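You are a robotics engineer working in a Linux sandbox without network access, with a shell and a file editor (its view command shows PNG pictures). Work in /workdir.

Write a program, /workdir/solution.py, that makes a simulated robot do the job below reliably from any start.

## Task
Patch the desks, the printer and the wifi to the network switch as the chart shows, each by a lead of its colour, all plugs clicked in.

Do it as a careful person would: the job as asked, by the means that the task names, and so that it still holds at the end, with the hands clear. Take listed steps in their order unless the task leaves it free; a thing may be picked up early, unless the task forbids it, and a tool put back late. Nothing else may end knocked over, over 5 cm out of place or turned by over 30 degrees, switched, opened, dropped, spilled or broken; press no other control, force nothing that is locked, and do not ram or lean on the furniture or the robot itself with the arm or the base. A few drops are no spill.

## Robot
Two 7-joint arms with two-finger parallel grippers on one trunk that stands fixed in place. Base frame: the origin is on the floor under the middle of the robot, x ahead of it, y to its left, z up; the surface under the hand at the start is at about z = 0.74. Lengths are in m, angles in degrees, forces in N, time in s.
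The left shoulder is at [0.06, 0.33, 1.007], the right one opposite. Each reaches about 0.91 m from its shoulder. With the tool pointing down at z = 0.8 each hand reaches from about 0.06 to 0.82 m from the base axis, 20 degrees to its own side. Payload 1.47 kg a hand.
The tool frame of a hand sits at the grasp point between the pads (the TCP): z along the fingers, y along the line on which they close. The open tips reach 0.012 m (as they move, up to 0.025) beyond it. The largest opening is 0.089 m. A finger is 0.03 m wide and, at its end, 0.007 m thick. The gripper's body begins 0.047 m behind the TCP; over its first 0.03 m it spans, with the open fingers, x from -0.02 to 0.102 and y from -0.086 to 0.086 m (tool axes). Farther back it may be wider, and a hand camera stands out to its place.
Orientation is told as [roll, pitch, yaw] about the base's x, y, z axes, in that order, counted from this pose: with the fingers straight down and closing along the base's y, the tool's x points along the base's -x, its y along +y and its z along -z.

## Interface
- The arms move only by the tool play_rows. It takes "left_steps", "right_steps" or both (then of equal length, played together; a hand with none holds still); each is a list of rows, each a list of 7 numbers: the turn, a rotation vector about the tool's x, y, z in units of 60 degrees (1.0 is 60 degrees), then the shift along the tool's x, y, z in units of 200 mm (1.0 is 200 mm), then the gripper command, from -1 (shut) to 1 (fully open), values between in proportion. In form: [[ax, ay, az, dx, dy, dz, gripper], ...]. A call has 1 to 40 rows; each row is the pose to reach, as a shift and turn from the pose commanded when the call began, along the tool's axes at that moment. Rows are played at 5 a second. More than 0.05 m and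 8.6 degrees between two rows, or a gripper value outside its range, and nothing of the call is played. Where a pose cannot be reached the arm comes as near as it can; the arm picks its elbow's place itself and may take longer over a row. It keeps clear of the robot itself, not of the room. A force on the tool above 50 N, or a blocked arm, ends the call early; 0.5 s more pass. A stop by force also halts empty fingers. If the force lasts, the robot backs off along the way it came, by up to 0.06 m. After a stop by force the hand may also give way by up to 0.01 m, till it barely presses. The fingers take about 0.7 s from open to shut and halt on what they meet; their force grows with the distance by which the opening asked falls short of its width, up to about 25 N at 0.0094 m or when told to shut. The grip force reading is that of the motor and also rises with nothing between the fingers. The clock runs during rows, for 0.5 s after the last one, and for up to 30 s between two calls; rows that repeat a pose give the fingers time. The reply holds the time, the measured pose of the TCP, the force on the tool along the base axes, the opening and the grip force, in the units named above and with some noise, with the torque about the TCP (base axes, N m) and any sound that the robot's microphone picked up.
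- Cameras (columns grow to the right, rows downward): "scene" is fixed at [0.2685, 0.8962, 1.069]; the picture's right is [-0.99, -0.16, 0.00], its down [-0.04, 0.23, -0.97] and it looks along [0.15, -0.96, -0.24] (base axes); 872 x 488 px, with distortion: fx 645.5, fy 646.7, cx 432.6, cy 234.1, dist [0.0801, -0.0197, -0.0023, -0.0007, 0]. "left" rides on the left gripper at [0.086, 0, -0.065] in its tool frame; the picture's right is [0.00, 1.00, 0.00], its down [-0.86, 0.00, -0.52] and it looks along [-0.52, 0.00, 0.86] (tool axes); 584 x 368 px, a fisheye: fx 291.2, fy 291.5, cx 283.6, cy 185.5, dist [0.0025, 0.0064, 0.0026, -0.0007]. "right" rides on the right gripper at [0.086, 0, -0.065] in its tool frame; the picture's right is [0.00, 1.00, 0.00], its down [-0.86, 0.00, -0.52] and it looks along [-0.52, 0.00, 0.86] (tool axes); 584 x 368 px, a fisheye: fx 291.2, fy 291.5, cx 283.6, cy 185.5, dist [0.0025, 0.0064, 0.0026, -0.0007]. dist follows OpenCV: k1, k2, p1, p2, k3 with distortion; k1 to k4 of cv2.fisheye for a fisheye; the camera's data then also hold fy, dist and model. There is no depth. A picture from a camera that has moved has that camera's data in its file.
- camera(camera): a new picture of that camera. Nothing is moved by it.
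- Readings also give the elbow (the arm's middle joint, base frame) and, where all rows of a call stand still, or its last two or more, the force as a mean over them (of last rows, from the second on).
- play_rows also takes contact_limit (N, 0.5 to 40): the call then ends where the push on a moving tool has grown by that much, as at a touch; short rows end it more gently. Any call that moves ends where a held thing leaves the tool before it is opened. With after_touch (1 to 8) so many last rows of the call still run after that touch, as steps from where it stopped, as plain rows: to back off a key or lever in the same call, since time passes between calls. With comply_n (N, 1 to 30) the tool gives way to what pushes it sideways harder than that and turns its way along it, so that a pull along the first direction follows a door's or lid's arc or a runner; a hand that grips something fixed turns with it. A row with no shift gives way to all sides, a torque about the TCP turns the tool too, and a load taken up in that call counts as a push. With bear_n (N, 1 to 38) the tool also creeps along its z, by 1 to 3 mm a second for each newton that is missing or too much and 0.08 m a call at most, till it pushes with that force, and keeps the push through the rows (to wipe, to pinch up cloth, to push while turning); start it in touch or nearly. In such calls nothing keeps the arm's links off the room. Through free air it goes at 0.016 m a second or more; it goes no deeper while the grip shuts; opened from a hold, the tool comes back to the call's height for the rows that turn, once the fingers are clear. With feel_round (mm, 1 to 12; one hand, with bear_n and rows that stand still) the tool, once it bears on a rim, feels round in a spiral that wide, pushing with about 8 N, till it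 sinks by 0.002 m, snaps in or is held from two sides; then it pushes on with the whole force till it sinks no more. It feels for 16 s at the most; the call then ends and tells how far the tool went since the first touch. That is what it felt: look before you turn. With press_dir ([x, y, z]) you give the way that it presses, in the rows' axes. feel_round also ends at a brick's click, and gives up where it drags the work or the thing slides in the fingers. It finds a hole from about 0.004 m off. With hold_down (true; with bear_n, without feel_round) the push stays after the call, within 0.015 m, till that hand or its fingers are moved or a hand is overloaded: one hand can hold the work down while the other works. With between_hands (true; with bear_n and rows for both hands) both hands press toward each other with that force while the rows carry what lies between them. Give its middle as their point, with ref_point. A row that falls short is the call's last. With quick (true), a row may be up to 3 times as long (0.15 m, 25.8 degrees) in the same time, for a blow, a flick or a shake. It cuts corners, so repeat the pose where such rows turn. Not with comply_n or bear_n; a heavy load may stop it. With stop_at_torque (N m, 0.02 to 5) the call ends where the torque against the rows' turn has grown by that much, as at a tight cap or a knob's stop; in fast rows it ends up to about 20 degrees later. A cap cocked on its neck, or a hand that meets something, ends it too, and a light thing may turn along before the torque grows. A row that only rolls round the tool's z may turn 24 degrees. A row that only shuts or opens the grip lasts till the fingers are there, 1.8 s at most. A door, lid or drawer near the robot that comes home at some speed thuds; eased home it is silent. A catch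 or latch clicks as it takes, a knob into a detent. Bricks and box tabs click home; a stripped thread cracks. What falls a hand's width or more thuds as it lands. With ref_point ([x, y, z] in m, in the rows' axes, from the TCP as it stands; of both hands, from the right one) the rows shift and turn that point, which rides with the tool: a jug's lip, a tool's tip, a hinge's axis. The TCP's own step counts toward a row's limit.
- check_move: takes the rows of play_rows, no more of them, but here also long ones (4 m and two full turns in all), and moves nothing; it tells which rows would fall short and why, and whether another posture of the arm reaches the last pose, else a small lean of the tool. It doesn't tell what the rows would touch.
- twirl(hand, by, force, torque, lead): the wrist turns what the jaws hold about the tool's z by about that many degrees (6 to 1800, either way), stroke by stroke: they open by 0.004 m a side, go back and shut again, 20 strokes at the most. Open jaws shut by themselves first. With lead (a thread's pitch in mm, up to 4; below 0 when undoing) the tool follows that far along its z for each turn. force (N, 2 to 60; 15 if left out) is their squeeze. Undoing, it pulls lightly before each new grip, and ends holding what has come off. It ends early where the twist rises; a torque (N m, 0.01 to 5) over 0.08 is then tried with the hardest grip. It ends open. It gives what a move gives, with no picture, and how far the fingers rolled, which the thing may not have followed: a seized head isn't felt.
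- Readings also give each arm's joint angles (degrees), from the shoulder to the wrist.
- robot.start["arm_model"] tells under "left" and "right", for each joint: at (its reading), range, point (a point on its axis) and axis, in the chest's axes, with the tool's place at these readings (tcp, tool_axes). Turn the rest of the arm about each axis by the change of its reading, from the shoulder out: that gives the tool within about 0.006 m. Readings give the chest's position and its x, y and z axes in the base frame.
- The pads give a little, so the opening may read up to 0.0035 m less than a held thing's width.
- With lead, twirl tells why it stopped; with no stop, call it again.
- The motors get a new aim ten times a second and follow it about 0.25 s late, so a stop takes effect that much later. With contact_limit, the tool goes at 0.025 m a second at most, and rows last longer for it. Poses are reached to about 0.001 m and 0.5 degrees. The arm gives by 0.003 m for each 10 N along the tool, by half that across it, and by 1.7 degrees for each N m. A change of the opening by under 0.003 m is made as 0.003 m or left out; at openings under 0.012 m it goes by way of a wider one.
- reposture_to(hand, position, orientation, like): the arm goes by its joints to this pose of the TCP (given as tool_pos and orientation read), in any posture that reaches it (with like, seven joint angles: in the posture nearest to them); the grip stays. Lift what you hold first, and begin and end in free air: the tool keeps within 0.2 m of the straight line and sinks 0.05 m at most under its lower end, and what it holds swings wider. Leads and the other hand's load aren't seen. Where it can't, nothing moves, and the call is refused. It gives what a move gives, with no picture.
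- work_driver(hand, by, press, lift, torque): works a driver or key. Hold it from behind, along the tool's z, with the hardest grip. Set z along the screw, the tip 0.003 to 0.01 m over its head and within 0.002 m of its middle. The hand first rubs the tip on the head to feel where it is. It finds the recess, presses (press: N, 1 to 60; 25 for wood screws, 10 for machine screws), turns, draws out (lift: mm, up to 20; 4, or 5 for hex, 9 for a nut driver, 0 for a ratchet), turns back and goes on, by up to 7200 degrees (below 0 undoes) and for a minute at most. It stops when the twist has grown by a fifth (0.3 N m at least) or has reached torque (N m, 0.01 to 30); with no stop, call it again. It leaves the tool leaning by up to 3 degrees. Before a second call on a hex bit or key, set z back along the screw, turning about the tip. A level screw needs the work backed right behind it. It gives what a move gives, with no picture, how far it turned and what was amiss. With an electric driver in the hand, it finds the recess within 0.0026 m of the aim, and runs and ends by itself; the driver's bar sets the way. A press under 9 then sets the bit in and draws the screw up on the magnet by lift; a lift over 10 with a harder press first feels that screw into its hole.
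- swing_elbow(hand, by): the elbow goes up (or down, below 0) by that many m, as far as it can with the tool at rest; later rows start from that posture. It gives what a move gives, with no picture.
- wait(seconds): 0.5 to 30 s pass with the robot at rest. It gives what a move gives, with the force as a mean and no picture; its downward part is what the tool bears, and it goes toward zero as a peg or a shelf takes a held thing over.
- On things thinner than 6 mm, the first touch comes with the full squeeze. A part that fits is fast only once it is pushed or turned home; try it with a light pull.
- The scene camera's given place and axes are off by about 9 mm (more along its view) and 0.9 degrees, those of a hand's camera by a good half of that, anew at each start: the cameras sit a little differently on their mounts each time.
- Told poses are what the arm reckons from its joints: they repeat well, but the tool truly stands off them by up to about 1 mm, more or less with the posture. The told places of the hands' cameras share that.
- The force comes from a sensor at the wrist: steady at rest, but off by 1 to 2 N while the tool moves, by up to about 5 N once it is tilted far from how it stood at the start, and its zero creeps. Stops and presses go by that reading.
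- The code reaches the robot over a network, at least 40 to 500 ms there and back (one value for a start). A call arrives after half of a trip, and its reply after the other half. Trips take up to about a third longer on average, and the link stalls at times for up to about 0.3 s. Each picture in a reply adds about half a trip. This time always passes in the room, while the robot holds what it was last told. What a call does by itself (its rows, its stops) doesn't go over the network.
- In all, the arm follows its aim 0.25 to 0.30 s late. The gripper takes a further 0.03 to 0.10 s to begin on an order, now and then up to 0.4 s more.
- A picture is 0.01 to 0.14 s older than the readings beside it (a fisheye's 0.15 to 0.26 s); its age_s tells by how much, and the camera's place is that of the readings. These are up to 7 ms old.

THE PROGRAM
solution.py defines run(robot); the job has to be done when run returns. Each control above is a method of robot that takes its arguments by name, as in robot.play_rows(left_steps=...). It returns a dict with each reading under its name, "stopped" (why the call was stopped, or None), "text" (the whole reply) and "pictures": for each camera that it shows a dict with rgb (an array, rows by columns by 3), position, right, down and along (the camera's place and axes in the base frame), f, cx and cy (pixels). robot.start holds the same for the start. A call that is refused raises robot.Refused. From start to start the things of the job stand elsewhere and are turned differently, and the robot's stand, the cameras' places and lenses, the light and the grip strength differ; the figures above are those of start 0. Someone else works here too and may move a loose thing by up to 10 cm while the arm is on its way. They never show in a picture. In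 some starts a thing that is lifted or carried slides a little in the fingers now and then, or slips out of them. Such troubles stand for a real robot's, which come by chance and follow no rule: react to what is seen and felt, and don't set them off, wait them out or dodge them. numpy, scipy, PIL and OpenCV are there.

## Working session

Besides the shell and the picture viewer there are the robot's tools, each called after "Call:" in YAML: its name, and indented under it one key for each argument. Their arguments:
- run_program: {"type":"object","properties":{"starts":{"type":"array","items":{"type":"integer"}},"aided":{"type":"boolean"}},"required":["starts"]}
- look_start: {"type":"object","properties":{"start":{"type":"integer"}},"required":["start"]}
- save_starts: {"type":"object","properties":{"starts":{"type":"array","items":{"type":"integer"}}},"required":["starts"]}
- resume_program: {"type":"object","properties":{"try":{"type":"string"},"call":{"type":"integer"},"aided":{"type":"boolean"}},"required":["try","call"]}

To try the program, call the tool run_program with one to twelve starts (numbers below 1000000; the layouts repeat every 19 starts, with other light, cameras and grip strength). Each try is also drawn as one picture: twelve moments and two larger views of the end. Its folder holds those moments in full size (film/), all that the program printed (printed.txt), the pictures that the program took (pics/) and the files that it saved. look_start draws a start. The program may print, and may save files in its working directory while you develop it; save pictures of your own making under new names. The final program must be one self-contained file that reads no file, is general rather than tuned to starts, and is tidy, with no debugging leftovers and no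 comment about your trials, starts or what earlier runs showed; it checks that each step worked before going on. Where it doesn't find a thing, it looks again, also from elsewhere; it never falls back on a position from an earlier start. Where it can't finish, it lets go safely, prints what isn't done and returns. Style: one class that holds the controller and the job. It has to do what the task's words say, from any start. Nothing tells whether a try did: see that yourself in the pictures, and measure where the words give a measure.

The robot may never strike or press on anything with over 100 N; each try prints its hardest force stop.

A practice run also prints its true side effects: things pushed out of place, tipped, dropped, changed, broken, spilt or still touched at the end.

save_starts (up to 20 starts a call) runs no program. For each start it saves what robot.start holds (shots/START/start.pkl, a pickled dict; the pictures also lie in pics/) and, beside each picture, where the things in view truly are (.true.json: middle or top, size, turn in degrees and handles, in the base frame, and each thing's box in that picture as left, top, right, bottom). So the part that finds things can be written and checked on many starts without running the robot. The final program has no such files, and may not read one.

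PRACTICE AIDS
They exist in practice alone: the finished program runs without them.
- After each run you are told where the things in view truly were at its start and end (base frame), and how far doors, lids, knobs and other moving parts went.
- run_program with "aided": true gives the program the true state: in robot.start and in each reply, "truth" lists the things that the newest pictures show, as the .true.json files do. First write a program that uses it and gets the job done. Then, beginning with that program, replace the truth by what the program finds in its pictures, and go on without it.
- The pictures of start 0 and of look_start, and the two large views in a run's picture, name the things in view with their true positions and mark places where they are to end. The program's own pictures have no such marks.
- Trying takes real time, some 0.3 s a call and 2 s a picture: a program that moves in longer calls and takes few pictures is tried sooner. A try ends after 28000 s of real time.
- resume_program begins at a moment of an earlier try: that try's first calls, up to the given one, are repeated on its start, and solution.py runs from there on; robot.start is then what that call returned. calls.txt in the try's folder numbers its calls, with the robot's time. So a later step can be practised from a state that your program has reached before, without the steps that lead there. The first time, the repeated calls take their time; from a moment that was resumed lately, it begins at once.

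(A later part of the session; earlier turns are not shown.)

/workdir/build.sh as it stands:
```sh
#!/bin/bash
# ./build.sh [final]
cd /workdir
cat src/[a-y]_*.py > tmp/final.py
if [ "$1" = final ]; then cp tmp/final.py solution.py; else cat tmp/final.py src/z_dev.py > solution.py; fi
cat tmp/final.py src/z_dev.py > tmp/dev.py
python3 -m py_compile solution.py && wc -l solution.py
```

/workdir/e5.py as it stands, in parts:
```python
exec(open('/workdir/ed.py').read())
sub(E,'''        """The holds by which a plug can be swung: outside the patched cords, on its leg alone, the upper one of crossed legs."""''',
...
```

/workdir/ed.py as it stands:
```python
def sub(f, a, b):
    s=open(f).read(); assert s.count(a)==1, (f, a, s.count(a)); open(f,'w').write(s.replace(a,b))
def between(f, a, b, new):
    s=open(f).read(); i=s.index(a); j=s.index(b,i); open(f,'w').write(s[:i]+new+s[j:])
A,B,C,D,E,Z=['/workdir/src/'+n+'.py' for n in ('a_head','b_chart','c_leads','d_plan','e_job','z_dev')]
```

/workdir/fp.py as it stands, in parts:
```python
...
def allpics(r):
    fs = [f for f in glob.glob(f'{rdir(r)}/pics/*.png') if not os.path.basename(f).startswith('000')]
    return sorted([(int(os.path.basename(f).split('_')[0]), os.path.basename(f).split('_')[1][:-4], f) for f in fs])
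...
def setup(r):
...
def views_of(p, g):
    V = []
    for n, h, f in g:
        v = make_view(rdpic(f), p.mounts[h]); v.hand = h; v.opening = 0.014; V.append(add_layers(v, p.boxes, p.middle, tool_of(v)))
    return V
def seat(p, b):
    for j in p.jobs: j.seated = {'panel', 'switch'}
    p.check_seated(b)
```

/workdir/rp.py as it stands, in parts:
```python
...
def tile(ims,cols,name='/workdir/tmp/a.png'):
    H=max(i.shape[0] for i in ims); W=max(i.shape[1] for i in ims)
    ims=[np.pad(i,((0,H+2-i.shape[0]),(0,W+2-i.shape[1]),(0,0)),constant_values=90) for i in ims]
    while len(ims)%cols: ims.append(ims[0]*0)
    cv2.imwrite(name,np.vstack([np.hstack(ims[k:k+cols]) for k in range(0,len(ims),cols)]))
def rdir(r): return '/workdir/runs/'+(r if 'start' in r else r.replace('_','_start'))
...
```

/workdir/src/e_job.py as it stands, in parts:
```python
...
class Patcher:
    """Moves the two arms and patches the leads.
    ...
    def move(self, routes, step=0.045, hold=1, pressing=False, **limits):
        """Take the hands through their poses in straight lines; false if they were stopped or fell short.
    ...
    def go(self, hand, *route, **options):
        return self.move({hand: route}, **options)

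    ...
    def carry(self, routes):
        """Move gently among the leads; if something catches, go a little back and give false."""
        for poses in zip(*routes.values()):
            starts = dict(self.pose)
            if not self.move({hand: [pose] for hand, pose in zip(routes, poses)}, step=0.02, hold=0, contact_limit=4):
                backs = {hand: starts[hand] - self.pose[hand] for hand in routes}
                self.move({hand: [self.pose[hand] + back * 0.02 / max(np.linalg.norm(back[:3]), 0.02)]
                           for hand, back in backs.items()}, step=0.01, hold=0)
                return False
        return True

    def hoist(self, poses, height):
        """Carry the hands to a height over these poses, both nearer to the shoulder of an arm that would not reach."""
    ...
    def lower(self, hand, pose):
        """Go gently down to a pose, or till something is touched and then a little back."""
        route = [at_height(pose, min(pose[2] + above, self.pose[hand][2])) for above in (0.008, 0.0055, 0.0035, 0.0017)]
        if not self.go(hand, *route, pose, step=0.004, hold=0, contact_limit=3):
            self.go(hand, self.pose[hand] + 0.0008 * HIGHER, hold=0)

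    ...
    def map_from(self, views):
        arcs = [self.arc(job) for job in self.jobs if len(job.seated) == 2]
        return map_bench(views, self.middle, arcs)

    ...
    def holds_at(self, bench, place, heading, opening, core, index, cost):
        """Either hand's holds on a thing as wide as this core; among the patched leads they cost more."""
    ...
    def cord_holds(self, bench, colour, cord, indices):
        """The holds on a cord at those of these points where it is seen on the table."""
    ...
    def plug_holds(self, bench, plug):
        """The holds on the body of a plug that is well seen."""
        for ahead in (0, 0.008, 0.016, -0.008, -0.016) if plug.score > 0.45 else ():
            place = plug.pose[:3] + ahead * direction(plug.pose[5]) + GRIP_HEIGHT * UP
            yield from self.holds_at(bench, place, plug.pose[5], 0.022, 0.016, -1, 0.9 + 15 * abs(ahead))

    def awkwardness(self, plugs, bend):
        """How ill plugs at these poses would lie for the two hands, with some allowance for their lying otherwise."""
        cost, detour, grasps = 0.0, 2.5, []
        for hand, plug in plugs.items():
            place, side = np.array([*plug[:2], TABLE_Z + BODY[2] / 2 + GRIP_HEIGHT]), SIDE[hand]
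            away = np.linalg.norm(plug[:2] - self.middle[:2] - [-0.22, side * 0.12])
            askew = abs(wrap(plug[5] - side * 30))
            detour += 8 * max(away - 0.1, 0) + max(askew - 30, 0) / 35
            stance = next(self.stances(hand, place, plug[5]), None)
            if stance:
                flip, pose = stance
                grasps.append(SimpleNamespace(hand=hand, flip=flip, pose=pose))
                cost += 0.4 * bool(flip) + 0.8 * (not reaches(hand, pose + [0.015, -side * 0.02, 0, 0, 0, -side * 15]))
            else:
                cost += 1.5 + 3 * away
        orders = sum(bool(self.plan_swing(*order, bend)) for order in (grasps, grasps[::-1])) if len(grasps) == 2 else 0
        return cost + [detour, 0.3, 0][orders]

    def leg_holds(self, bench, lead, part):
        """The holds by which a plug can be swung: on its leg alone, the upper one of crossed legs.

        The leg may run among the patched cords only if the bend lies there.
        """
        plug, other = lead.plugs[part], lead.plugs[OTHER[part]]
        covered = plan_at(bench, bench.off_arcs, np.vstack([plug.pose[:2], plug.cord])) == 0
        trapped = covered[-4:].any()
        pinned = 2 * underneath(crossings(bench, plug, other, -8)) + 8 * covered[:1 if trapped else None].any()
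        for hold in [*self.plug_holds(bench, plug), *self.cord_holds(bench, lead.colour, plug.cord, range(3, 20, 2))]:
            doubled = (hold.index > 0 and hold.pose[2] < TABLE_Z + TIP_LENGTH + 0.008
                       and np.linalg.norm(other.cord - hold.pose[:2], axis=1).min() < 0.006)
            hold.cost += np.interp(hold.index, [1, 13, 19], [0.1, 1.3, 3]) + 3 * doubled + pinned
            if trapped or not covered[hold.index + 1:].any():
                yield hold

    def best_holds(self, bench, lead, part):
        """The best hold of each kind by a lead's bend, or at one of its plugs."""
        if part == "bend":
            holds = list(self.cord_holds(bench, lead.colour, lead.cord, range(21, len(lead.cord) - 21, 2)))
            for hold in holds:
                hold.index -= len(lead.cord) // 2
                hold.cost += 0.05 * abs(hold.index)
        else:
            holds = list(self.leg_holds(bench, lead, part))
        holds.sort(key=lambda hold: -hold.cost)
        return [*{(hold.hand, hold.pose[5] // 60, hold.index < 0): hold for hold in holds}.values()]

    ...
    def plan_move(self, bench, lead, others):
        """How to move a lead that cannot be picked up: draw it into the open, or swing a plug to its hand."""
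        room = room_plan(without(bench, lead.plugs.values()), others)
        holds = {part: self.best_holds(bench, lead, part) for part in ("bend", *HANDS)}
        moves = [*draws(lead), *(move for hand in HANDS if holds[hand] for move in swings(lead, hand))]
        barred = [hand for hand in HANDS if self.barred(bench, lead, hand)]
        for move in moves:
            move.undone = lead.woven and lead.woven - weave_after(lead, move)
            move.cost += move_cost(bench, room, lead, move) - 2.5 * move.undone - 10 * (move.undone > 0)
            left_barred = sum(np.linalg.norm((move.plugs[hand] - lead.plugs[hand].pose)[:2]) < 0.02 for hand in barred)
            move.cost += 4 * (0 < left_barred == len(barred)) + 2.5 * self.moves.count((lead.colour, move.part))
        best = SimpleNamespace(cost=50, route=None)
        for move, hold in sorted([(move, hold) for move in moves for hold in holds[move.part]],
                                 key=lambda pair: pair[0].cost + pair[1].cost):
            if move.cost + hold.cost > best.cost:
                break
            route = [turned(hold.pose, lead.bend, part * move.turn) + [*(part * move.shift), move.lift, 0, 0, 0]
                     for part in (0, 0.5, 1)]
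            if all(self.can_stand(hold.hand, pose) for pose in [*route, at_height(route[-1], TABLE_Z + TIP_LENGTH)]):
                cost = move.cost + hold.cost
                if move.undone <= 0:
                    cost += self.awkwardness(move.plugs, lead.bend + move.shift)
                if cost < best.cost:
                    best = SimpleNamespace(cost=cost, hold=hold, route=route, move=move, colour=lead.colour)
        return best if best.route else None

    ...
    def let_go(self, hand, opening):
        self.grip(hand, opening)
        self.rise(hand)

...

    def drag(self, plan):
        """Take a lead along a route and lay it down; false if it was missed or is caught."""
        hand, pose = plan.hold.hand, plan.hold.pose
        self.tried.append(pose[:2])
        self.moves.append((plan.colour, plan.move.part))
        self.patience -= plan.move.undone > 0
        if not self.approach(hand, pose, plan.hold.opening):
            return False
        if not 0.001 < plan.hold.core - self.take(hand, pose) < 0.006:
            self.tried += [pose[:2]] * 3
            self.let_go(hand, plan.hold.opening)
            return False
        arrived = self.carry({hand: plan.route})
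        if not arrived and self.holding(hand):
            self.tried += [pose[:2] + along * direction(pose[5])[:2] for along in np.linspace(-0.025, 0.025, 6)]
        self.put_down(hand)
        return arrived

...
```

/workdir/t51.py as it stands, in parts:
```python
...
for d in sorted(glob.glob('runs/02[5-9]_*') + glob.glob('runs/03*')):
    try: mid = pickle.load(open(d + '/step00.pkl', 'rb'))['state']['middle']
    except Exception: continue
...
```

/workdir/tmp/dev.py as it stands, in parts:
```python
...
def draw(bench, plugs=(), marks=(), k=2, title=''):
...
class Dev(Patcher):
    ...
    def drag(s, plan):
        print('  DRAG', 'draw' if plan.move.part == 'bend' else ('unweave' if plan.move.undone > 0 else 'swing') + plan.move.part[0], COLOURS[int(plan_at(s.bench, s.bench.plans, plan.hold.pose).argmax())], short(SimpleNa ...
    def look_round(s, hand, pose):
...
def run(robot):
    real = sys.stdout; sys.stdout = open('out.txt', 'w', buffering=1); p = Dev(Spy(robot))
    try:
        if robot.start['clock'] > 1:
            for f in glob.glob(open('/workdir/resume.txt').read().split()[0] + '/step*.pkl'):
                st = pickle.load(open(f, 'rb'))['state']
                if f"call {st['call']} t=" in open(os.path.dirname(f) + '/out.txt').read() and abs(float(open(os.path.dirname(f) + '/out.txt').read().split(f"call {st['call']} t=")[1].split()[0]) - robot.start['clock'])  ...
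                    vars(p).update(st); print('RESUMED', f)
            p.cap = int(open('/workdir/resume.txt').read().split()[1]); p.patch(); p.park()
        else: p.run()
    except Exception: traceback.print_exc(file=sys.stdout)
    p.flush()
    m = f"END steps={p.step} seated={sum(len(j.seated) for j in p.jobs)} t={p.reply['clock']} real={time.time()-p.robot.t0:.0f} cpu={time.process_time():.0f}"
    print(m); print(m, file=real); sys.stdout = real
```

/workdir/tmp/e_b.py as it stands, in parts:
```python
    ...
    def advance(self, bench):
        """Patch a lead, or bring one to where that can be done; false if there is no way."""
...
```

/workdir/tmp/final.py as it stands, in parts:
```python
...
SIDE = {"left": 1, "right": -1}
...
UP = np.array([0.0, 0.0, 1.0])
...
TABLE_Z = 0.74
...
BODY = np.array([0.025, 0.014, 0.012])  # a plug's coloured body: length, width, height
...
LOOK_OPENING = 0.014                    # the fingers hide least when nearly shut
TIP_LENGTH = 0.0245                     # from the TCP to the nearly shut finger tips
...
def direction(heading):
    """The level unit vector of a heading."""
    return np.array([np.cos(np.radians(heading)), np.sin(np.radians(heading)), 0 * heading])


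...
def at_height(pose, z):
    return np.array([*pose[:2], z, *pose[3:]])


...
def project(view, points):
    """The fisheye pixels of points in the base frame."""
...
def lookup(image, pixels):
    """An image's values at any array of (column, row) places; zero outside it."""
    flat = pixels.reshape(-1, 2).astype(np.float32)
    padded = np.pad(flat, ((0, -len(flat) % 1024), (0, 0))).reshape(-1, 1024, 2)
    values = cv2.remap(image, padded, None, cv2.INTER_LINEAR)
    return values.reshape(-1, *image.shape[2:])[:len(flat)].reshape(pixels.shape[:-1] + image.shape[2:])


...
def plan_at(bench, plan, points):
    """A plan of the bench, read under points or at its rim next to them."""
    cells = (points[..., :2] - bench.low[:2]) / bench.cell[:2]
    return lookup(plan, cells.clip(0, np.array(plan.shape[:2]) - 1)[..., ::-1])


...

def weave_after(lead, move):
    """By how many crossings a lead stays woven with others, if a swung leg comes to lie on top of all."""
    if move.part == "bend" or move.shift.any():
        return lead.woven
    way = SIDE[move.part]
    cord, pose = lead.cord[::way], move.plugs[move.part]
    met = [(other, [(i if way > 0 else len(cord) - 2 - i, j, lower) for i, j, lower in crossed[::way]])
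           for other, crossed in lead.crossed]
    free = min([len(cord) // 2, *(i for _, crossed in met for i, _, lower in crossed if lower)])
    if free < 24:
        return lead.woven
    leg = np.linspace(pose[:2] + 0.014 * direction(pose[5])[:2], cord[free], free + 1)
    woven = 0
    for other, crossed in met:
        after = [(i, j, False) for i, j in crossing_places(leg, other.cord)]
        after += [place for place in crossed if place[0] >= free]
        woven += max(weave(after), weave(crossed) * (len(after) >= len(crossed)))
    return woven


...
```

View /workdir/tmp/a.png

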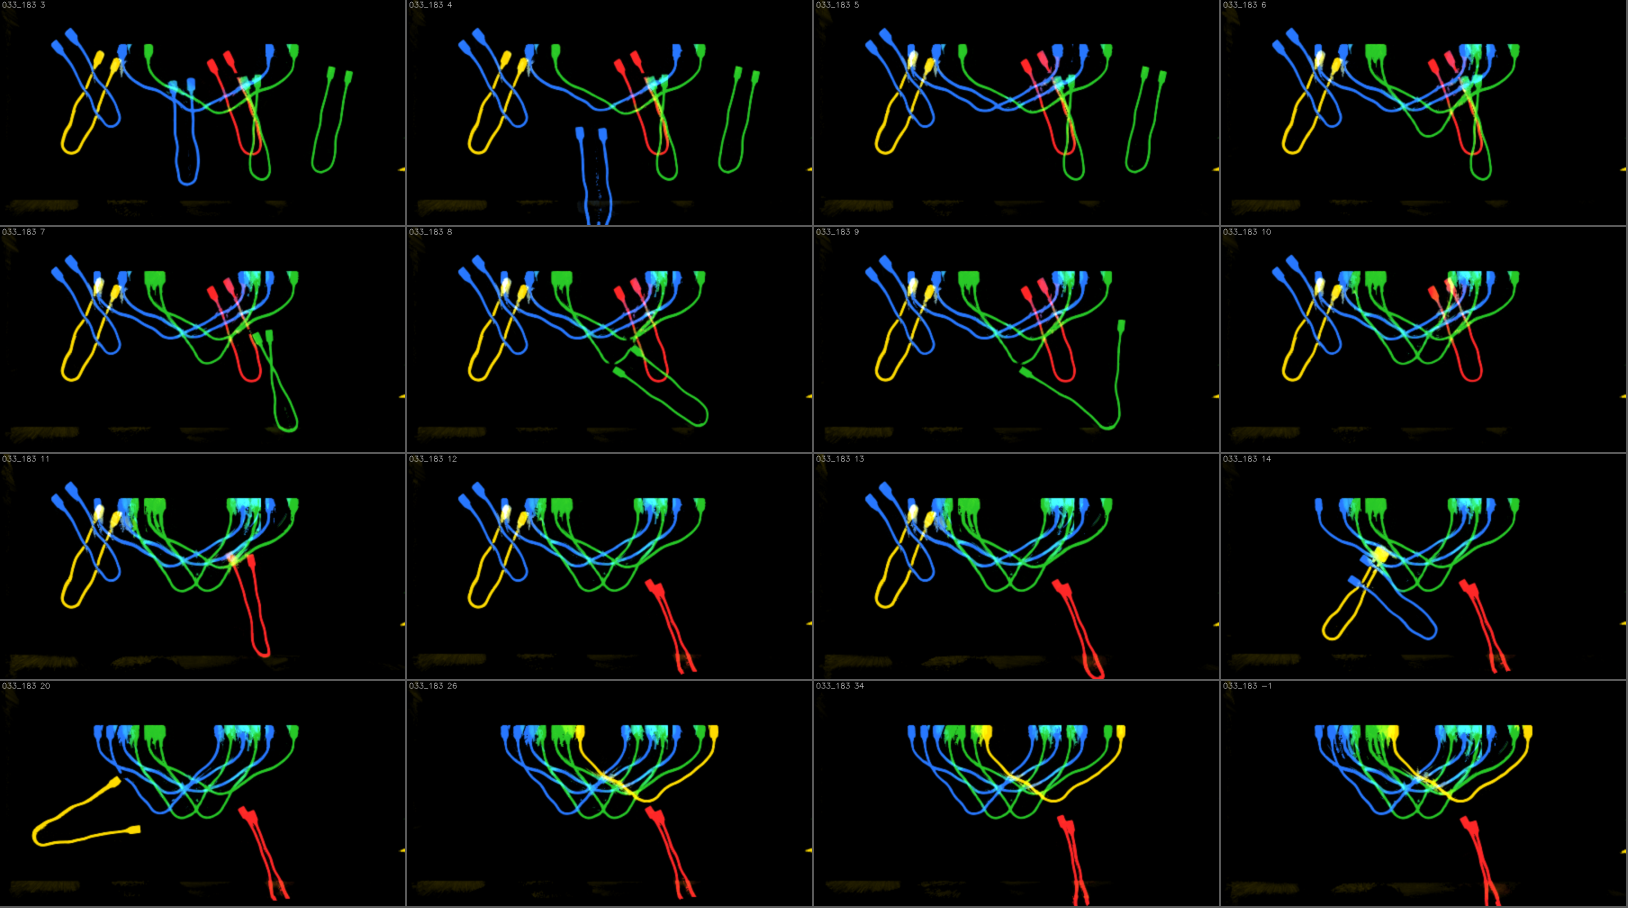

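```bash
cd /workdir && cat > t53.py <<'EOF'
exec(open('/workdir/fp.py').read())
r = sys.argv[1]; p, S = setup(r)
class R: pass
Patcher.drag = lambda s, plan: (s.tried.extend([plan.hold.pose[:2]] * 4), s.moves.append((plan.colour, plan.move.part)))
Patcher.patch_lead = lambda *a: None
Dev.flush = lambda s: None
ims = []
for k in map(int, sys.argv[4:]):
    print('###', k, S[k][0][0])
    V = views_of(p, S[k]); b = p.map_from(V); seat(p, b); b = p.bench = p.map_from(V); p.marks = []; p.plugs = []
    p.advance(b); im = draw(b, p.plugs, p.marks, title=f'{r} {k}')
    ims.append(cv2.resize(im, None, fx=float(sys.argv[3]), fy=float(sys.argv[3]), interpolation=cv2.INTER_AREA))
tile(ims, int(sys.argv[2]))
EOF
python3 t53.py 033_183 3 0.6 11 12 23 24 25 26 27 28 29 2>&1 | grep -E "###|lead red|pairs|PATCH|DRAG|Error" | cut -c1-330; sed -n '1255,1300p' runs/033_start183/calls.txt | tr '\n' ';'
cat > t54.py <<'EOF'
exec(open('/workdir/fp.py').read())
r = sys.argv[1]; p, S = setup(r); V = views_of(p, S[int(sys.argv[2])]); c = np.array([float(sys.argv[3]), float(sys.argv[4]), 0.746]); h = float(sys.argv[5])
ims = []
for v in sorted(V, key=lambda v: np.linalg.norm(v.centre - c))[:6]:
    g = np.linspace(h, -h, 420); X, Y = np.meshgrid(g, g, indexing='ij')
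    ims.append(np.uint8(lookup(v.rgb, project(v, c + np.stack([X, Y, 0 * X], -1))))[:, :, ::-1])
tile(ims, 3, '/workdir/tmp/b.png')
EOF
python3 t54.py 033_183 24 0.31 -0.08 0.08
```

```text
### 11 696
  pairs red False 1 [0.72, 0.32]
  lead red cost=-2.82 pickup=None job=False sure=True l:[0.4169 -0.0132 0.7459 0.0 -1.9 23.8]/0.32 r:[0.4111 -0.0593 0.7465 0.0 -3.1 11.7]/0.72
  DRAG draw red {hold={hand=right pose=[0.2413 -0.0626 0.7635 0.0 0.0 3.8] opening=0.0200 core=0.0080 index=-8 cost=0.4821} route=([0.2413 -0.0626 0.7835 0.0 0.0 3.8], [0.2140 -0.0836 0.7835 0.0 0.0 7.4], [0.1866 -0.1046 0.7835 0.0 0.0 10.9]) cost=1.7067} PRED ([0.3571 -0.0390 0.7459 0.0 -1.9 29.5], [0.3533 -0.0747 0.7465 0.0 -3
### 12 728
  lead red cost=-3.00 pickup=None job=False sure=True l:[0.3563 -0.0423 0.7461 0.0 2.6 28.6]/0.71 r:[0.3472 -0.0624 0.7461 0.0 -2.4 23.0]/0.66
  DRAG swingr red {hold={hand=right pose=[0.2449 -0.1084 0.7636 0.0 0.0 20.0] opening=0.0140 core=0.0080 index=15 cost=5.1241} route=([0.2449 -0.1084 0.8136 0.0 0.0 20.0], [0.2461 -0.1207 0.8136 0.0 0.0 12.5], [0.2457 -0.1330 0.8136 0.0 0.0 5.0]) cost=5.9618} PRED ([0.3564 -0.1150 0.7461 0.0 -2.4 8.0], [0.3563 -0.0423 0.7461 0.0
### 23 1263
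  lead red cost=-0.20 pickup=None job=False sure=True l:[0.3560 -0.0422 0.7463 0.0 3.1 29.5]/0.71 r:[0.3474 -0.0620 0.7458 0.0 -0.4 23.2]/0.68
  DRAG swingl red {hold={hand=right pose=[0.2419 -0.0888 0.7635 0.0 0.0 17.5] opening=0.0140 core=0.0080 index=17 cost=4.7731} route=([0.2419 -0.0888 0.8135 0.0 0.0 17.5], [0.2300 -0.0686 0.8135 0.0 0.0 31.0], [0.2137 -0.0518 0.8135 0.0 0.0 44.5]) cost=6.7625} PRED ([0.2942 0.0417 0.7463 0.0 3.1 56.5], [0.3474 -0.0620 0.7458 0.0
### 24 1287
  lead red cost=2.60 pickup=None job=False sure=True l:[0.3563 -0.0424 0.7461 0.0 -2.3 30.8]/0.69 r:[0.3475 -0.0621 0.7464 0.0 -4.2 23.2]/0.65
  DRAG swingl red {hold={hand=right pose=[0.2534 -0.0844 0.7635 0.0 0.0 18.8] opening=0.0140 core=0.0080 index=15 cost=4.9333} route=([0.2534 -0.0844 0.8135 0.0 0.0 18.8], [0.2416 -0.0618 0.8135 0.0 0.0 32.3], [0.2249 -0.0426 0.8135 0.0 0.0 45.8]) cost=9.2214} PRED ([0.2976 0.0415 0.7461 0.0 -2.3 57.8], [0.3475 -0.0621 0.7464 0.
### 25 1311
  lead red cost=5.40 pickup=None job=False sure=True l:[0.3562 -0.0425 0.7459 0.0 -0.3 30.2]/0.70 r:[0.3476 -0.0623 0.7460 0.0 -1.1 23.0]/0.71
  DRAG draw red {hold={hand=right pose=[0.2180 -0.1185 0.7636 0.0 0.0 -150.5] opening=0.0140 core=0.0080 index=14 cost=2.6807} route=([0.2180 -0.1185 0.7836 0.0 0.0 -150.5], [0.2029 -0.1101 0.7836 0.0 0.0 -154.8], [0.1874 -0.1017 0.7836 0.0 0.0 -159.1]) cost=9.0098} PRED ([0.3353 -0.0471 0.7459 0.0 -0.3 21.6], [0.3239 -0.0656 0.
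### 26 1334
  lead red cost=8.20 pickup=None job=False sure=True l:[0.3564 -0.0424 0.7462 0.0 -0.6 30.3]/0.70 r:[0.3480 -0.0622 0.7458 0.0 -1.3 22.9]/0.66
  DRAG swingr red {hold={hand=right pose=[0.2568 -0.1026 0.7635 0.0 0.0 24.4] opening=0.0140 core=0.0080 index=13 cost=7.2725} route=([0.2568 -0.1026 0.8135 0.0 0.0 24.4], [0.2589 -0.1164 0.8135 0.0 0.0 16.9], [0.2591 -0.1303 0.8135 0.0 0.0 9.4]) cost=11.9577} PRED ([0.3577 -0.1148 0.7458 0.0 -1.3 7.9], [0.3564 -0.0424 0.7462 0.
### 27 1357
  lead red cost=11.00 pickup=None job=False sure=True l:[0.3563 -0.0424 0.7459 0.0 -1.2 30.7]/0.70 r:[0.3479 -0.0619 0.7465 0.0 -4.7 22.9]/0.66
  DRAG draw red {hold={hand=right pose=[0.2087 -0.0995 0.7635 0.0 0.0 7.2] opening=0.0140 core=0.0080 index=-12 cost=2.9605} route=([0.2087 -0.0995 0.7835 0.0 0.0 7.2], [0.1950 -0.0902 0.7835 0.0 0.0 2.8], [0.1809 -0.0811 0.7835 0.0 0.0 -1.5]) cost=11.7748} PRED ([0.3354 -0.0467 0.7459 0.0 -1.2 22.0], [0.3242 -0.0649 0.7465 0.0 
### 28 1382
  lead red cost=13.80 pickup=None job=False sure=True l:[0.3567 -0.0422 0.7460 0.0 1.7 29.6]/0.71 r:[0.3481 -0.0620 0.7458 0.0 -0.9 22.4]/0.68
  DRAG swingl red {hold={hand=right pose=[0.2899 -0.0788 0.7638 0.0 0.0 19.1] opening=0.0140 core=0.0080 index=9 cost=6.9551} route=([0.2899 -0.0788 0.8138 0.0 0.0 19.1], [0.2775 -0.0486 0.8138 0.0 0.0 32.6], [0.2585 -0.0221 0.8138 0.0 0.0 46.1]) cost=12.9607} PRED ([0.3014 0.0408 0.7460 0.0 1.7 56.6], [0.3481 -0.0620 0.7458 0.0
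### 29 1414
  lead red cost=8.20 pickup=None job=False sure=True l:[0.3359 -0.0530 0.7458 0.0 -0.2 19.3]/0.71 r:[0.3248 -0.0706 0.7458 0.0 -0.2 12.0]/0.69
  DRAG swingr red {hold={hand=right pose=[0.2278 -0.0944 0.7635 0.0 0.0 16.5] opening=0.0140 core=0.0080 index=13 cost=7.3727} route=([0.2278 -0.0944 0.8135 0.0 0.0 16.5], [0.2261 -0.1094 0.8135 0.0 0.0 9.0], [0.2224 -0.1239 0.8135 0.0 0.0 1.5]) cost=13.7596} PRED ([0.3222 -0.1260 0.7458 0.0 -0.2 -3.0], [0.3359 -0.0530 0.7458 0.
1255 2093.0 s play_rows;1256 2093.1 s camera;1257 2093.4 s camera;1258 2098.8 s play_rows;1259 2100.3 s play_rows;1260 2105.4 s play_rows;1261 2106.3 s play_rows;1262 2107.1 s play_rows;1263 2111.2 s play_rows;1264 2112.2 s play_rows;1265 2115.3 s play_rows;1266 2117.9 s play_rows;1267 2118.1 s camera;1268 2118.3 s camera;1269 2120.2 s play_rows;1270 2120.3 s camera;1271 2120.6 s camera;1272 2122.5 s play_rows;1273 2122.6 s camera;1274 2122.8 s camera;1275 2125.0 s play_rows;1276 2125.1 s camera;1277 2125.3 s camera;1278 2127.5 s play_rows;1279 2127.6 s camera;1280 2127.8 s camera;1281 2133.2 s play_rows;1282 2134.6 s play_rows;1283 2139.7 s play_rows;1284 2140.6 s play_rows;1285 2141.4 s play_rows;1286 2145.4 s play_rows;1287 2146.3 s play_rows;1288 2149.3 s play_rows;1289 2151.8 s play_rows;1290 2151.9 s camera;1291 2152.1 s camera;1292 2154.1 s play_rows;1293 2154.2 s camera;1294 2154.4 s camera;1295 2156.3 s play_rows;1296 2156.5 s camera;1297 2156.7 s camera;1298 2158.8 s play_rows;1299 2159.0 s camera;1300 2159.2 s camera;
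```

View /workdir/tmp/a.png

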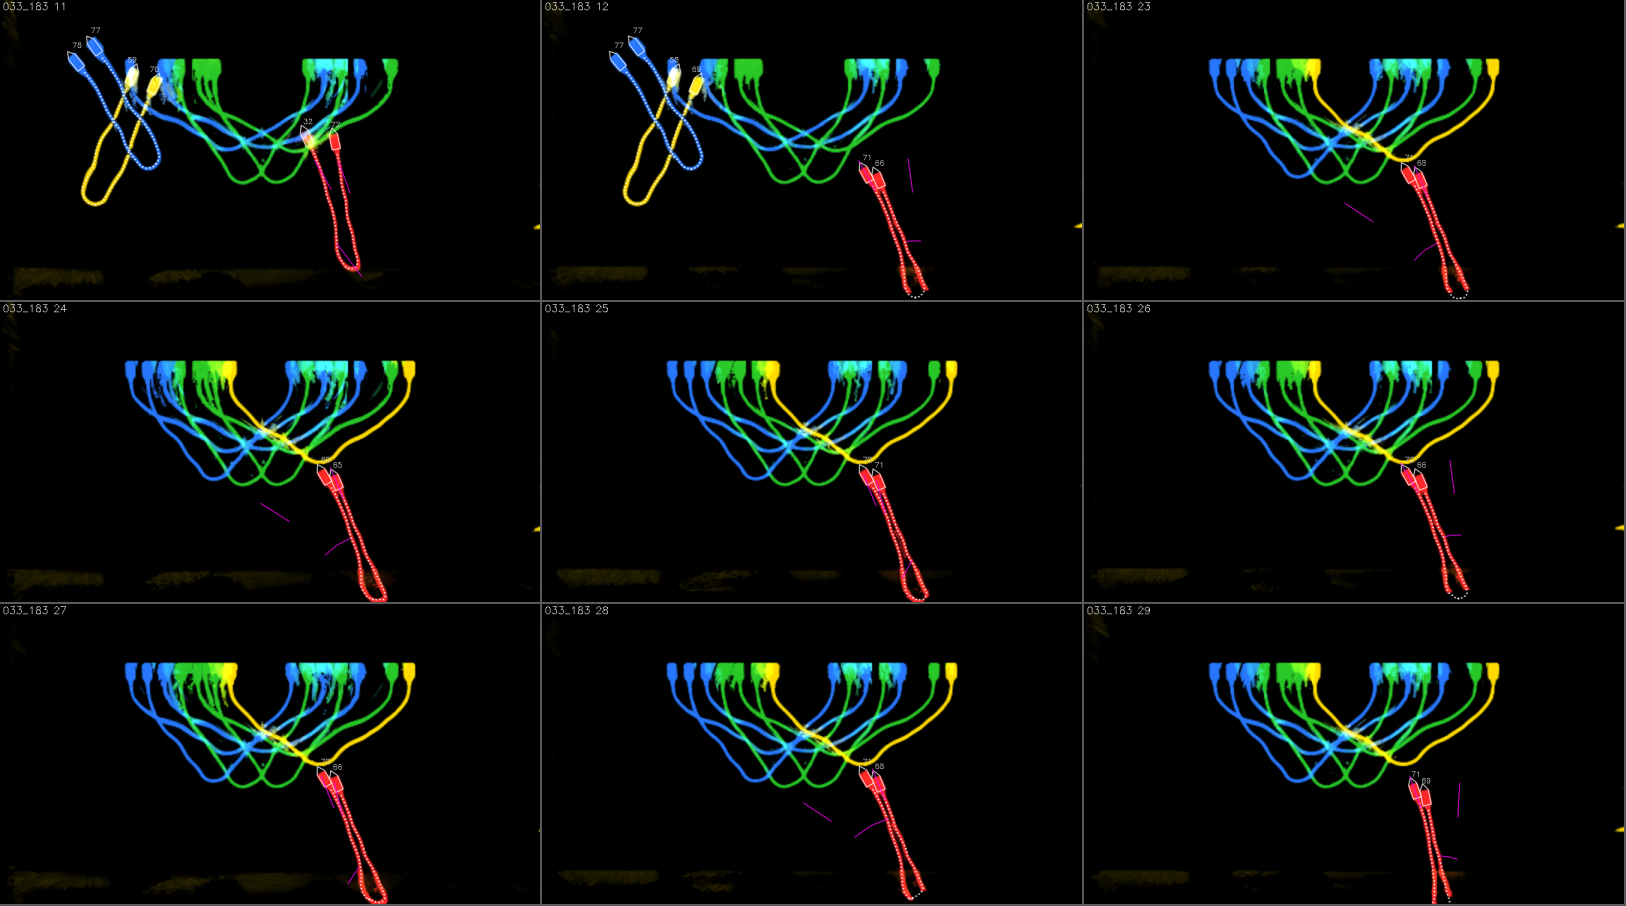

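View /workdir/tmp/b.png

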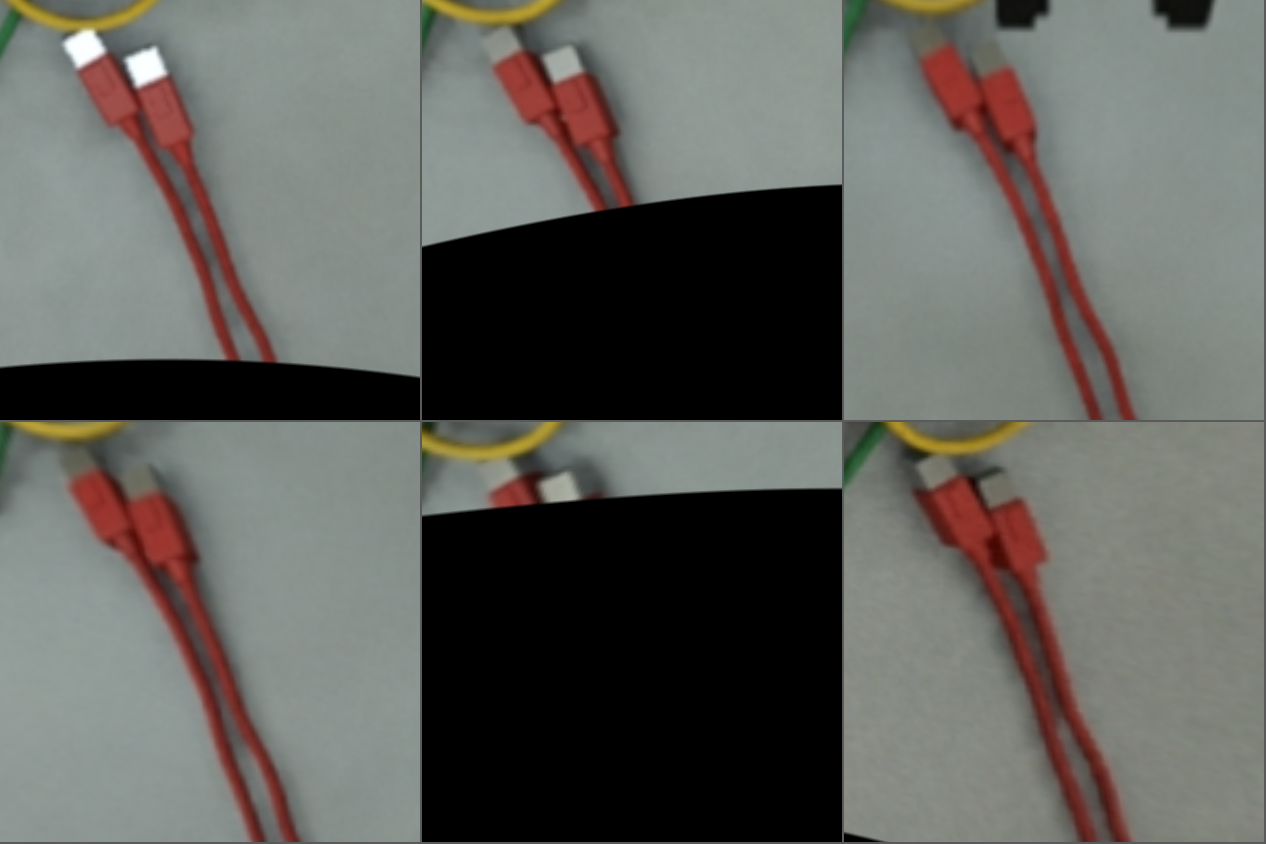

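```bash
cd /workdir && cat > tmp/e.py <<'EOF'
exec(open('/workdir/ed.py').read())
sub(D, 'def weave_after(lead, move):', '''def can_slide(bench, room, lead, move):
    """Whether a swing takes a plug a short way from the other one, over bare table."""
    if move.shift.any() or not 0 < SIDE[move.part] * move.turn < 20:
        return False
    way = np.linspace(lead.plugs[move.part].pose, move.plugs[move.part], 8)
    return plan_at(bench, room.leads, way[3:]).min() > 0.012


def weave_after(lead, move):''')
sub(E, '''    def awkwardness(self, plugs, bend):''', '''    def top_holds(self, bench, plug, side):
        """The holds with the shut finger tips on top of a plug that lies on the table, a little to one side."""
        if plug.score > 0.45 and plug.pose[2] < TABLE_Z + 0.0085:
            place = plug.pose[:3] + 0.002 * direction(plug.pose[5] + side * 90) + (BODY[2] / 2 + TIP_LENGTH) * UP
            yield from self.holds_at(bench, place, plug.pose[5], 0.0, 0.0, -1, 2.2)

    def awkwardness(self, plugs, bend):''')
sub(E, '''        for hold in [*self.plug_holds(bench, plug), *self.cord_holds(bench, lead.colour, plug.cord, range(3, 20, 2))]:
''', '''        for hold in [*self.plug_holds(bench, plug), *self.top_holds(bench, plug, SIDE[part]),
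                     *self.cord_holds(bench, lead.colour, plug.cord, range(3, 20, 2))]:
''')
sub(E, "hold.pose[5] // 60, hold.index < 0): hold", "hold.pose[5] // 60, hold.core): hold")
sub(E, '''        for move, hold in sorted([(move, hold) for move in moves for hold in holds[move.part]],
                                 key=lambda pair: pair[0].cost + pair[1].cost):
''', '''        pairs = [(move, hold) for move in moves for hold in holds[move.part]
                 if hold.core or can_slide(bench, room, lead, move)]
        for move, hold in sorted(pairs, key=lambda pair: pair[0].cost + pair[1].cost):
''')
sub(E, '''    def drag(self, plan):
''', '''    def slide(self, hand, pose, route):
        """Bear lightly on a plug with the shut finger tips, and slide it along the table under a route."""
        self.lower(hand, pose)
        height = self.pose[hand][2]
        arrived = (height < pose[2] + 0.005 and self.go(hand, self.pose[hand], hold=4, bear_n=3)
                   and self.go(hand, *(at_height(stop, self.pose[hand][2]) for stop in route), step=0.005, bear_n=3))
        self.go(hand, at_height(self.pose[hand], height + 0.006), hold=0)
        self.let_go(hand, LOOK_OPENING)
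        return arrived

    def drag(self, plan):
''')
sub(E, '''            return False
        if not 0.001 < plan.hold.core''', '''            return False
        if not plan.hold.core:
            return self.slide(hand, pose, plan.route)
        if not 0.001 < plan.hold.core''')
sub(Z, "('unweave' if plan.move.undone > 0 else 'swing')", "('SLIDE' if not plan.hold.core else 'unweave' if plan.move.undone > 0 else 'swing')")
EOF
python3 tmp/e.py && ./build.sh && python3 t53.py 033_183 3 0.6 12 23 29 2>&1 | grep -E "###|lead red|pairs|PATCH|DRAG|Error" | cut -c1-400
cat > mkres.py <<'EOF'
# mkres.py run survey cap : prepare resume.txt for a run of the final build
exec(open('/workdir/fp.py').read())
r, k = sys.argv[1], int(sys.argv[2]); p, S = setup(r)
seat(p, p.map_from(views_of(p, S[k])))
calls = [l.split() for l in open(rdir(r) + '/calls.txt')]
cams = [c for c in calls if c[3] == 'camera']
first = int(cams[[q[0] for q in allpics(r)].index(S[k][0][0])][0])
n = first - 2; t = calls[n - 1][1]
d = f'/workdir/tmp/res_{r}_{k}'; os.makedirs(d, exist_ok=True)
pickle.dump(dict(state=dict(call=n, boxes=p.boxes, mounts=p.mounts, middle=p.middle, jobs=p.jobs)), open(d + '/step00.pkl', 'wb'))
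open(d + '/out.txt', 'w').write(f'call {n} t={t} x\n'); open('/workdir/resume.txt', 'w').write(f'{d} {sys.argv[3]}')
print('call', n, t, [sorted(j.seated) for j in p.jobs])
EOF
python3 mkres.py 033_183 12 3
```

```text
2017 solution.py
### 12 728
  lead red cost=-3.00 pickup=None job=False sure=True l:[0.3563 -0.0423 0.7461 0.0 2.6 28.6]/0.71 r:[0.3472 -0.0624 0.7461 0.0 -2.4 23.0]/0.66
  DRAG swingr red {hold={hand=right pose=[0.2449 -0.1084 0.7636 0.0 0.0 20.0] opening=0.0140 core=0.0080 index=15 cost=5.1241} route=([0.2449 -0.1084 0.8136 0.0 0.0 20.0], [0.2461 -0.1207 0.8136 0.0 0.0 12.5], [0.2457 -0.1330 0.8136 0.0 0.0 5.0]) cost=5.9618} PRED ([0.3564 -0.1150 0.7461 0.0 -2.4 8.0], [0.3563 -0.0423 0.7461 0.0 2.6 28.6])
### 23 1263
  lead red cost=-0.20 pickup=None job=False sure=True l:[0.3560 -0.0422 0.7463 0.0 3.1 29.5]/0.71 r:[0.3474 -0.0620 0.7458 0.0 -0.4 23.2]/0.68
  DRAG draw red {hold={hand=right pose=[0.2190 -0.0960 0.7635 0.0 0.0 16.0] opening=0.0140 core=0.0080 index=-14 cost=2.0802} route=([0.2190 -0.0960 0.7835 0.0 0.0 16.0], [0.2004 -0.1032 0.7835 0.0 0.0 16.0], [0.1817 -0.1103 0.7835 0.0 0.0 16.0]) cost=6.0921} PRED ([0.3191 -0.0575 0.7463 0.0 3.1 29.2], [0.3097 -0.0751 0.7458 0.0 -0.4 23.5])
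### 29 1414
  lead red cost=-0.20 pickup=None job=False sure=True l:[0.3359 -0.0530 0.7458 0.0 -0.2 19.3]/0.71 r:[0.3248 -0.0706 0.7458 0.0 -0.2 12.0]/0.69
  DRAG swingl red {hold={hand=right pose=[0.2272 -0.0772 0.7638 0.0 0.0 7.3] opening=0.0140 core=0.0080 index=15 cost=5.6251} route=([0.2272 -0.0772 0.8138 0.0 0.0 7.3], [0.2215 -0.0508 0.8138 0.0 0.0 20.8], [0.2097 -0.0266 0.8138 0.0 0.0 34.3]) cost=6.7996} PRED ([0.2955 0.0443 0.7458 0.0 -0.2 46.3], [0.3248 -0.0706 0.7458 0.0 -0.2 12.0])
call 671 1124.0 [['panel', 'switch'], [], ['panel', 'switch'], ['panel', 'switch'], ['panel', 'switch'], ['panel', 'switch'], [], []]
```

```bash
cd /workdir && ls && wc -l src/*.py && diff -r src old/src_033 && cat build.sh && cat resume.txt | head -c 600
```

```text
__pycache__
build.sh
data
dr.py
e1.py
e2.py
e3.py
e4.py
e5.py
e6.py
eb.py
ed.py
ex.py
fk.py
fp.py
geo.py
ih.py
ih2.py
ih3.py
ih4.py
ih5.py
ins.py
lib0.py
lib1.py
limit.txt
lint.py
ls.py
mc.py
mk.sh
mkres.py
mn.py
mont.py
mp.py
old
pics
ports.py
ports2.py
ps.py
ps2.py
resume.txt
rp.py
runs
sheet.py
shots
sm.py
solution.py
src
st.sh
start0
t1.py
t10.py
t11.py
t12.py
t13.py
t14.py
t15.py
t16.py
t17.py
t18.py
t19.py
t2.py
t20.py
t21.py
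t22.py
t23.py
t24.py
t25.py
t26.py
t27.py
t28.py
t29.py
t3.py
t30.py
t31.py
t32.py
t4.py
t40.py
t41.py
t42.py
t43.py
t44.py
t45.py
t46.py
t47.py
t48.py
t49.py
t5.py
t50.py
t51.py
t52.py
t53.py
t54.py
t6.py
t7.py
t8.py
t9.py
tmp
vz.py
   272 src/a_head.py
    64 src/b_chart.py
   469 src/c_leads.py
   233 src/d_plan.py
   845 src/e_job.py
   134 src/z_dev.py
  2017 total
diff -r src/d_plan.py old/src_033/d_plan.py
176,183d175
< def can_slide(bench, room, lead, move):
<     """Whether a swing takes a plug a short way from the other one, over bare table."""
<     if move.shift.any() or not 0 < SIDE[move.part] * move.turn < 20:
<         return False
<     way = np.linspace(lead.plugs[move.part].pose, move.plugs[move.part], 8)
<     return plan_at(bench, room.leads, way[3:]).min() > 0.012
< 
< 
diff -r src/e_job.py old/src_033/e_job.py
384,389d383
<     def top_holds(self, bench, plug, side):
<         """The holds with the shut finger tips on top of a plug that lies on the table, a little to one side."""
<         if plug.score > 0.45 and plug.pose[2] < TABLE_Z + 0.0085:
<             place = plug.pose[:3] + 0.002 * direction(plug.pose[5] + side * 90) + (BODY[2] / 2 + TIP_LENGTH) * UP
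<             yield from self.holds_at(bench, place, plug.pose[5], 0.0, 0.0, -1, 2.2)
< 
417,418c411
<         for hold in [*self.plug_holds(bench, plug), *self.top_holds(bench, plug, SIDE[part]),
<                      *self.cord_holds(bench, lead.colour, plug.cord, range(3, 20, 2))]:
---
>         for hold in [*self.plug_holds(bench, plug), *self.cord_holds(bench, lead.colour, plug.cord, range(3, 20, 2))]:
435c428
<         return [*{(hold.hand, hold.pose[5] // 60, hold.core): hold for hold in holds}.values()]
---
>         return [*{(hold.hand, hold.pose[5] // 60, hold.index < 0): hold for hold in holds}.values()]
455,457c448,449
<         pairs = [(move, hold) for move in moves for hold in holds[move.part]
<                  if hold.core or can_slide(bench, room, lead, move)]
<         for move, hold in sorted(pairs, key=lambda pair: pair[0].cost + pair[1].cost):
---
>         for move, hold in sorted([(move, hold) for move in moves for hold in holds[move.part]],
>                                  key=lambda pair: pair[0].cost + pair[1].cost):
746,755d737
<     def slide(self, hand, pose, route):
<         """Bear lightly on a plug with the shut finger tips, and slide it along the table under a route."""
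<         self.lower(hand, pose)
<         height = self.pose[hand][2]
<         arrived = (height < pose[2] + 0.005 and self.go(hand, self.pose[hand], hold=4, bear_n=3)
<                    and self.go(hand, *(at_height(stop, self.pose[hand][2]) for stop in route), step=0.005, bear_n=3))
<         self.go(hand, at_height(self.pose[hand], height + 0.006), hold=0)
<         self.let_go(hand, LOOK_OPENING)
<         return arrived
< 
764,765d745
<         if not plan.hold.core:
<             return self.slide(hand, pose, plan.route)
diff -r src/z_dev.py old/src_033/z_dev.py
92c92
<         print('  DRAG', 'draw' if plan.move.part == 'bend' else ('SLIDE' if not plan.hold.core else 'unweave' if plan.move.undone > 0 else 'swing') + plan.move.part[0], COLOURS[int(plan_at(s.bench, s.bench.plans, plan.hold.pose).argmax())], short(SimpleNamespace(hold=plan.hold, route=plan.route, cost=plan.cost)), 'PRED', short(list(plan.move.plugs.values()))); s.marks += [plan.route] + [[q[:2] + 0.027 * direction(q[5])[:2], q[:2] - 0.03 * direction(q[5])[:2]] for q in plan.move.plugs.values()]; s.flush(); return super().drag(plan)
---
>         print('  DRAG', 'draw' if plan.move.part == 'bend' else ('unweave' if plan.move.undone > 0 else 'swing') + plan.move.part[0], COLOURS[int(plan_at(s.bench, s.bench.plans, plan.hold.pose).argmax())], short(SimpleNamespace(hold=plan.hold, route=plan.route, cost=plan.cost)), 'PRED', short(list(plan.move.plugs.values()))); s.marks += [plan.route] + [[q[:2] + 0.027 * direction(q[5])[:2], q[:2] - 0.03 * direction(q[5])[:2]] for q in plan.move.plugs.values()]; s.flush(); return super().drag(plan)
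```

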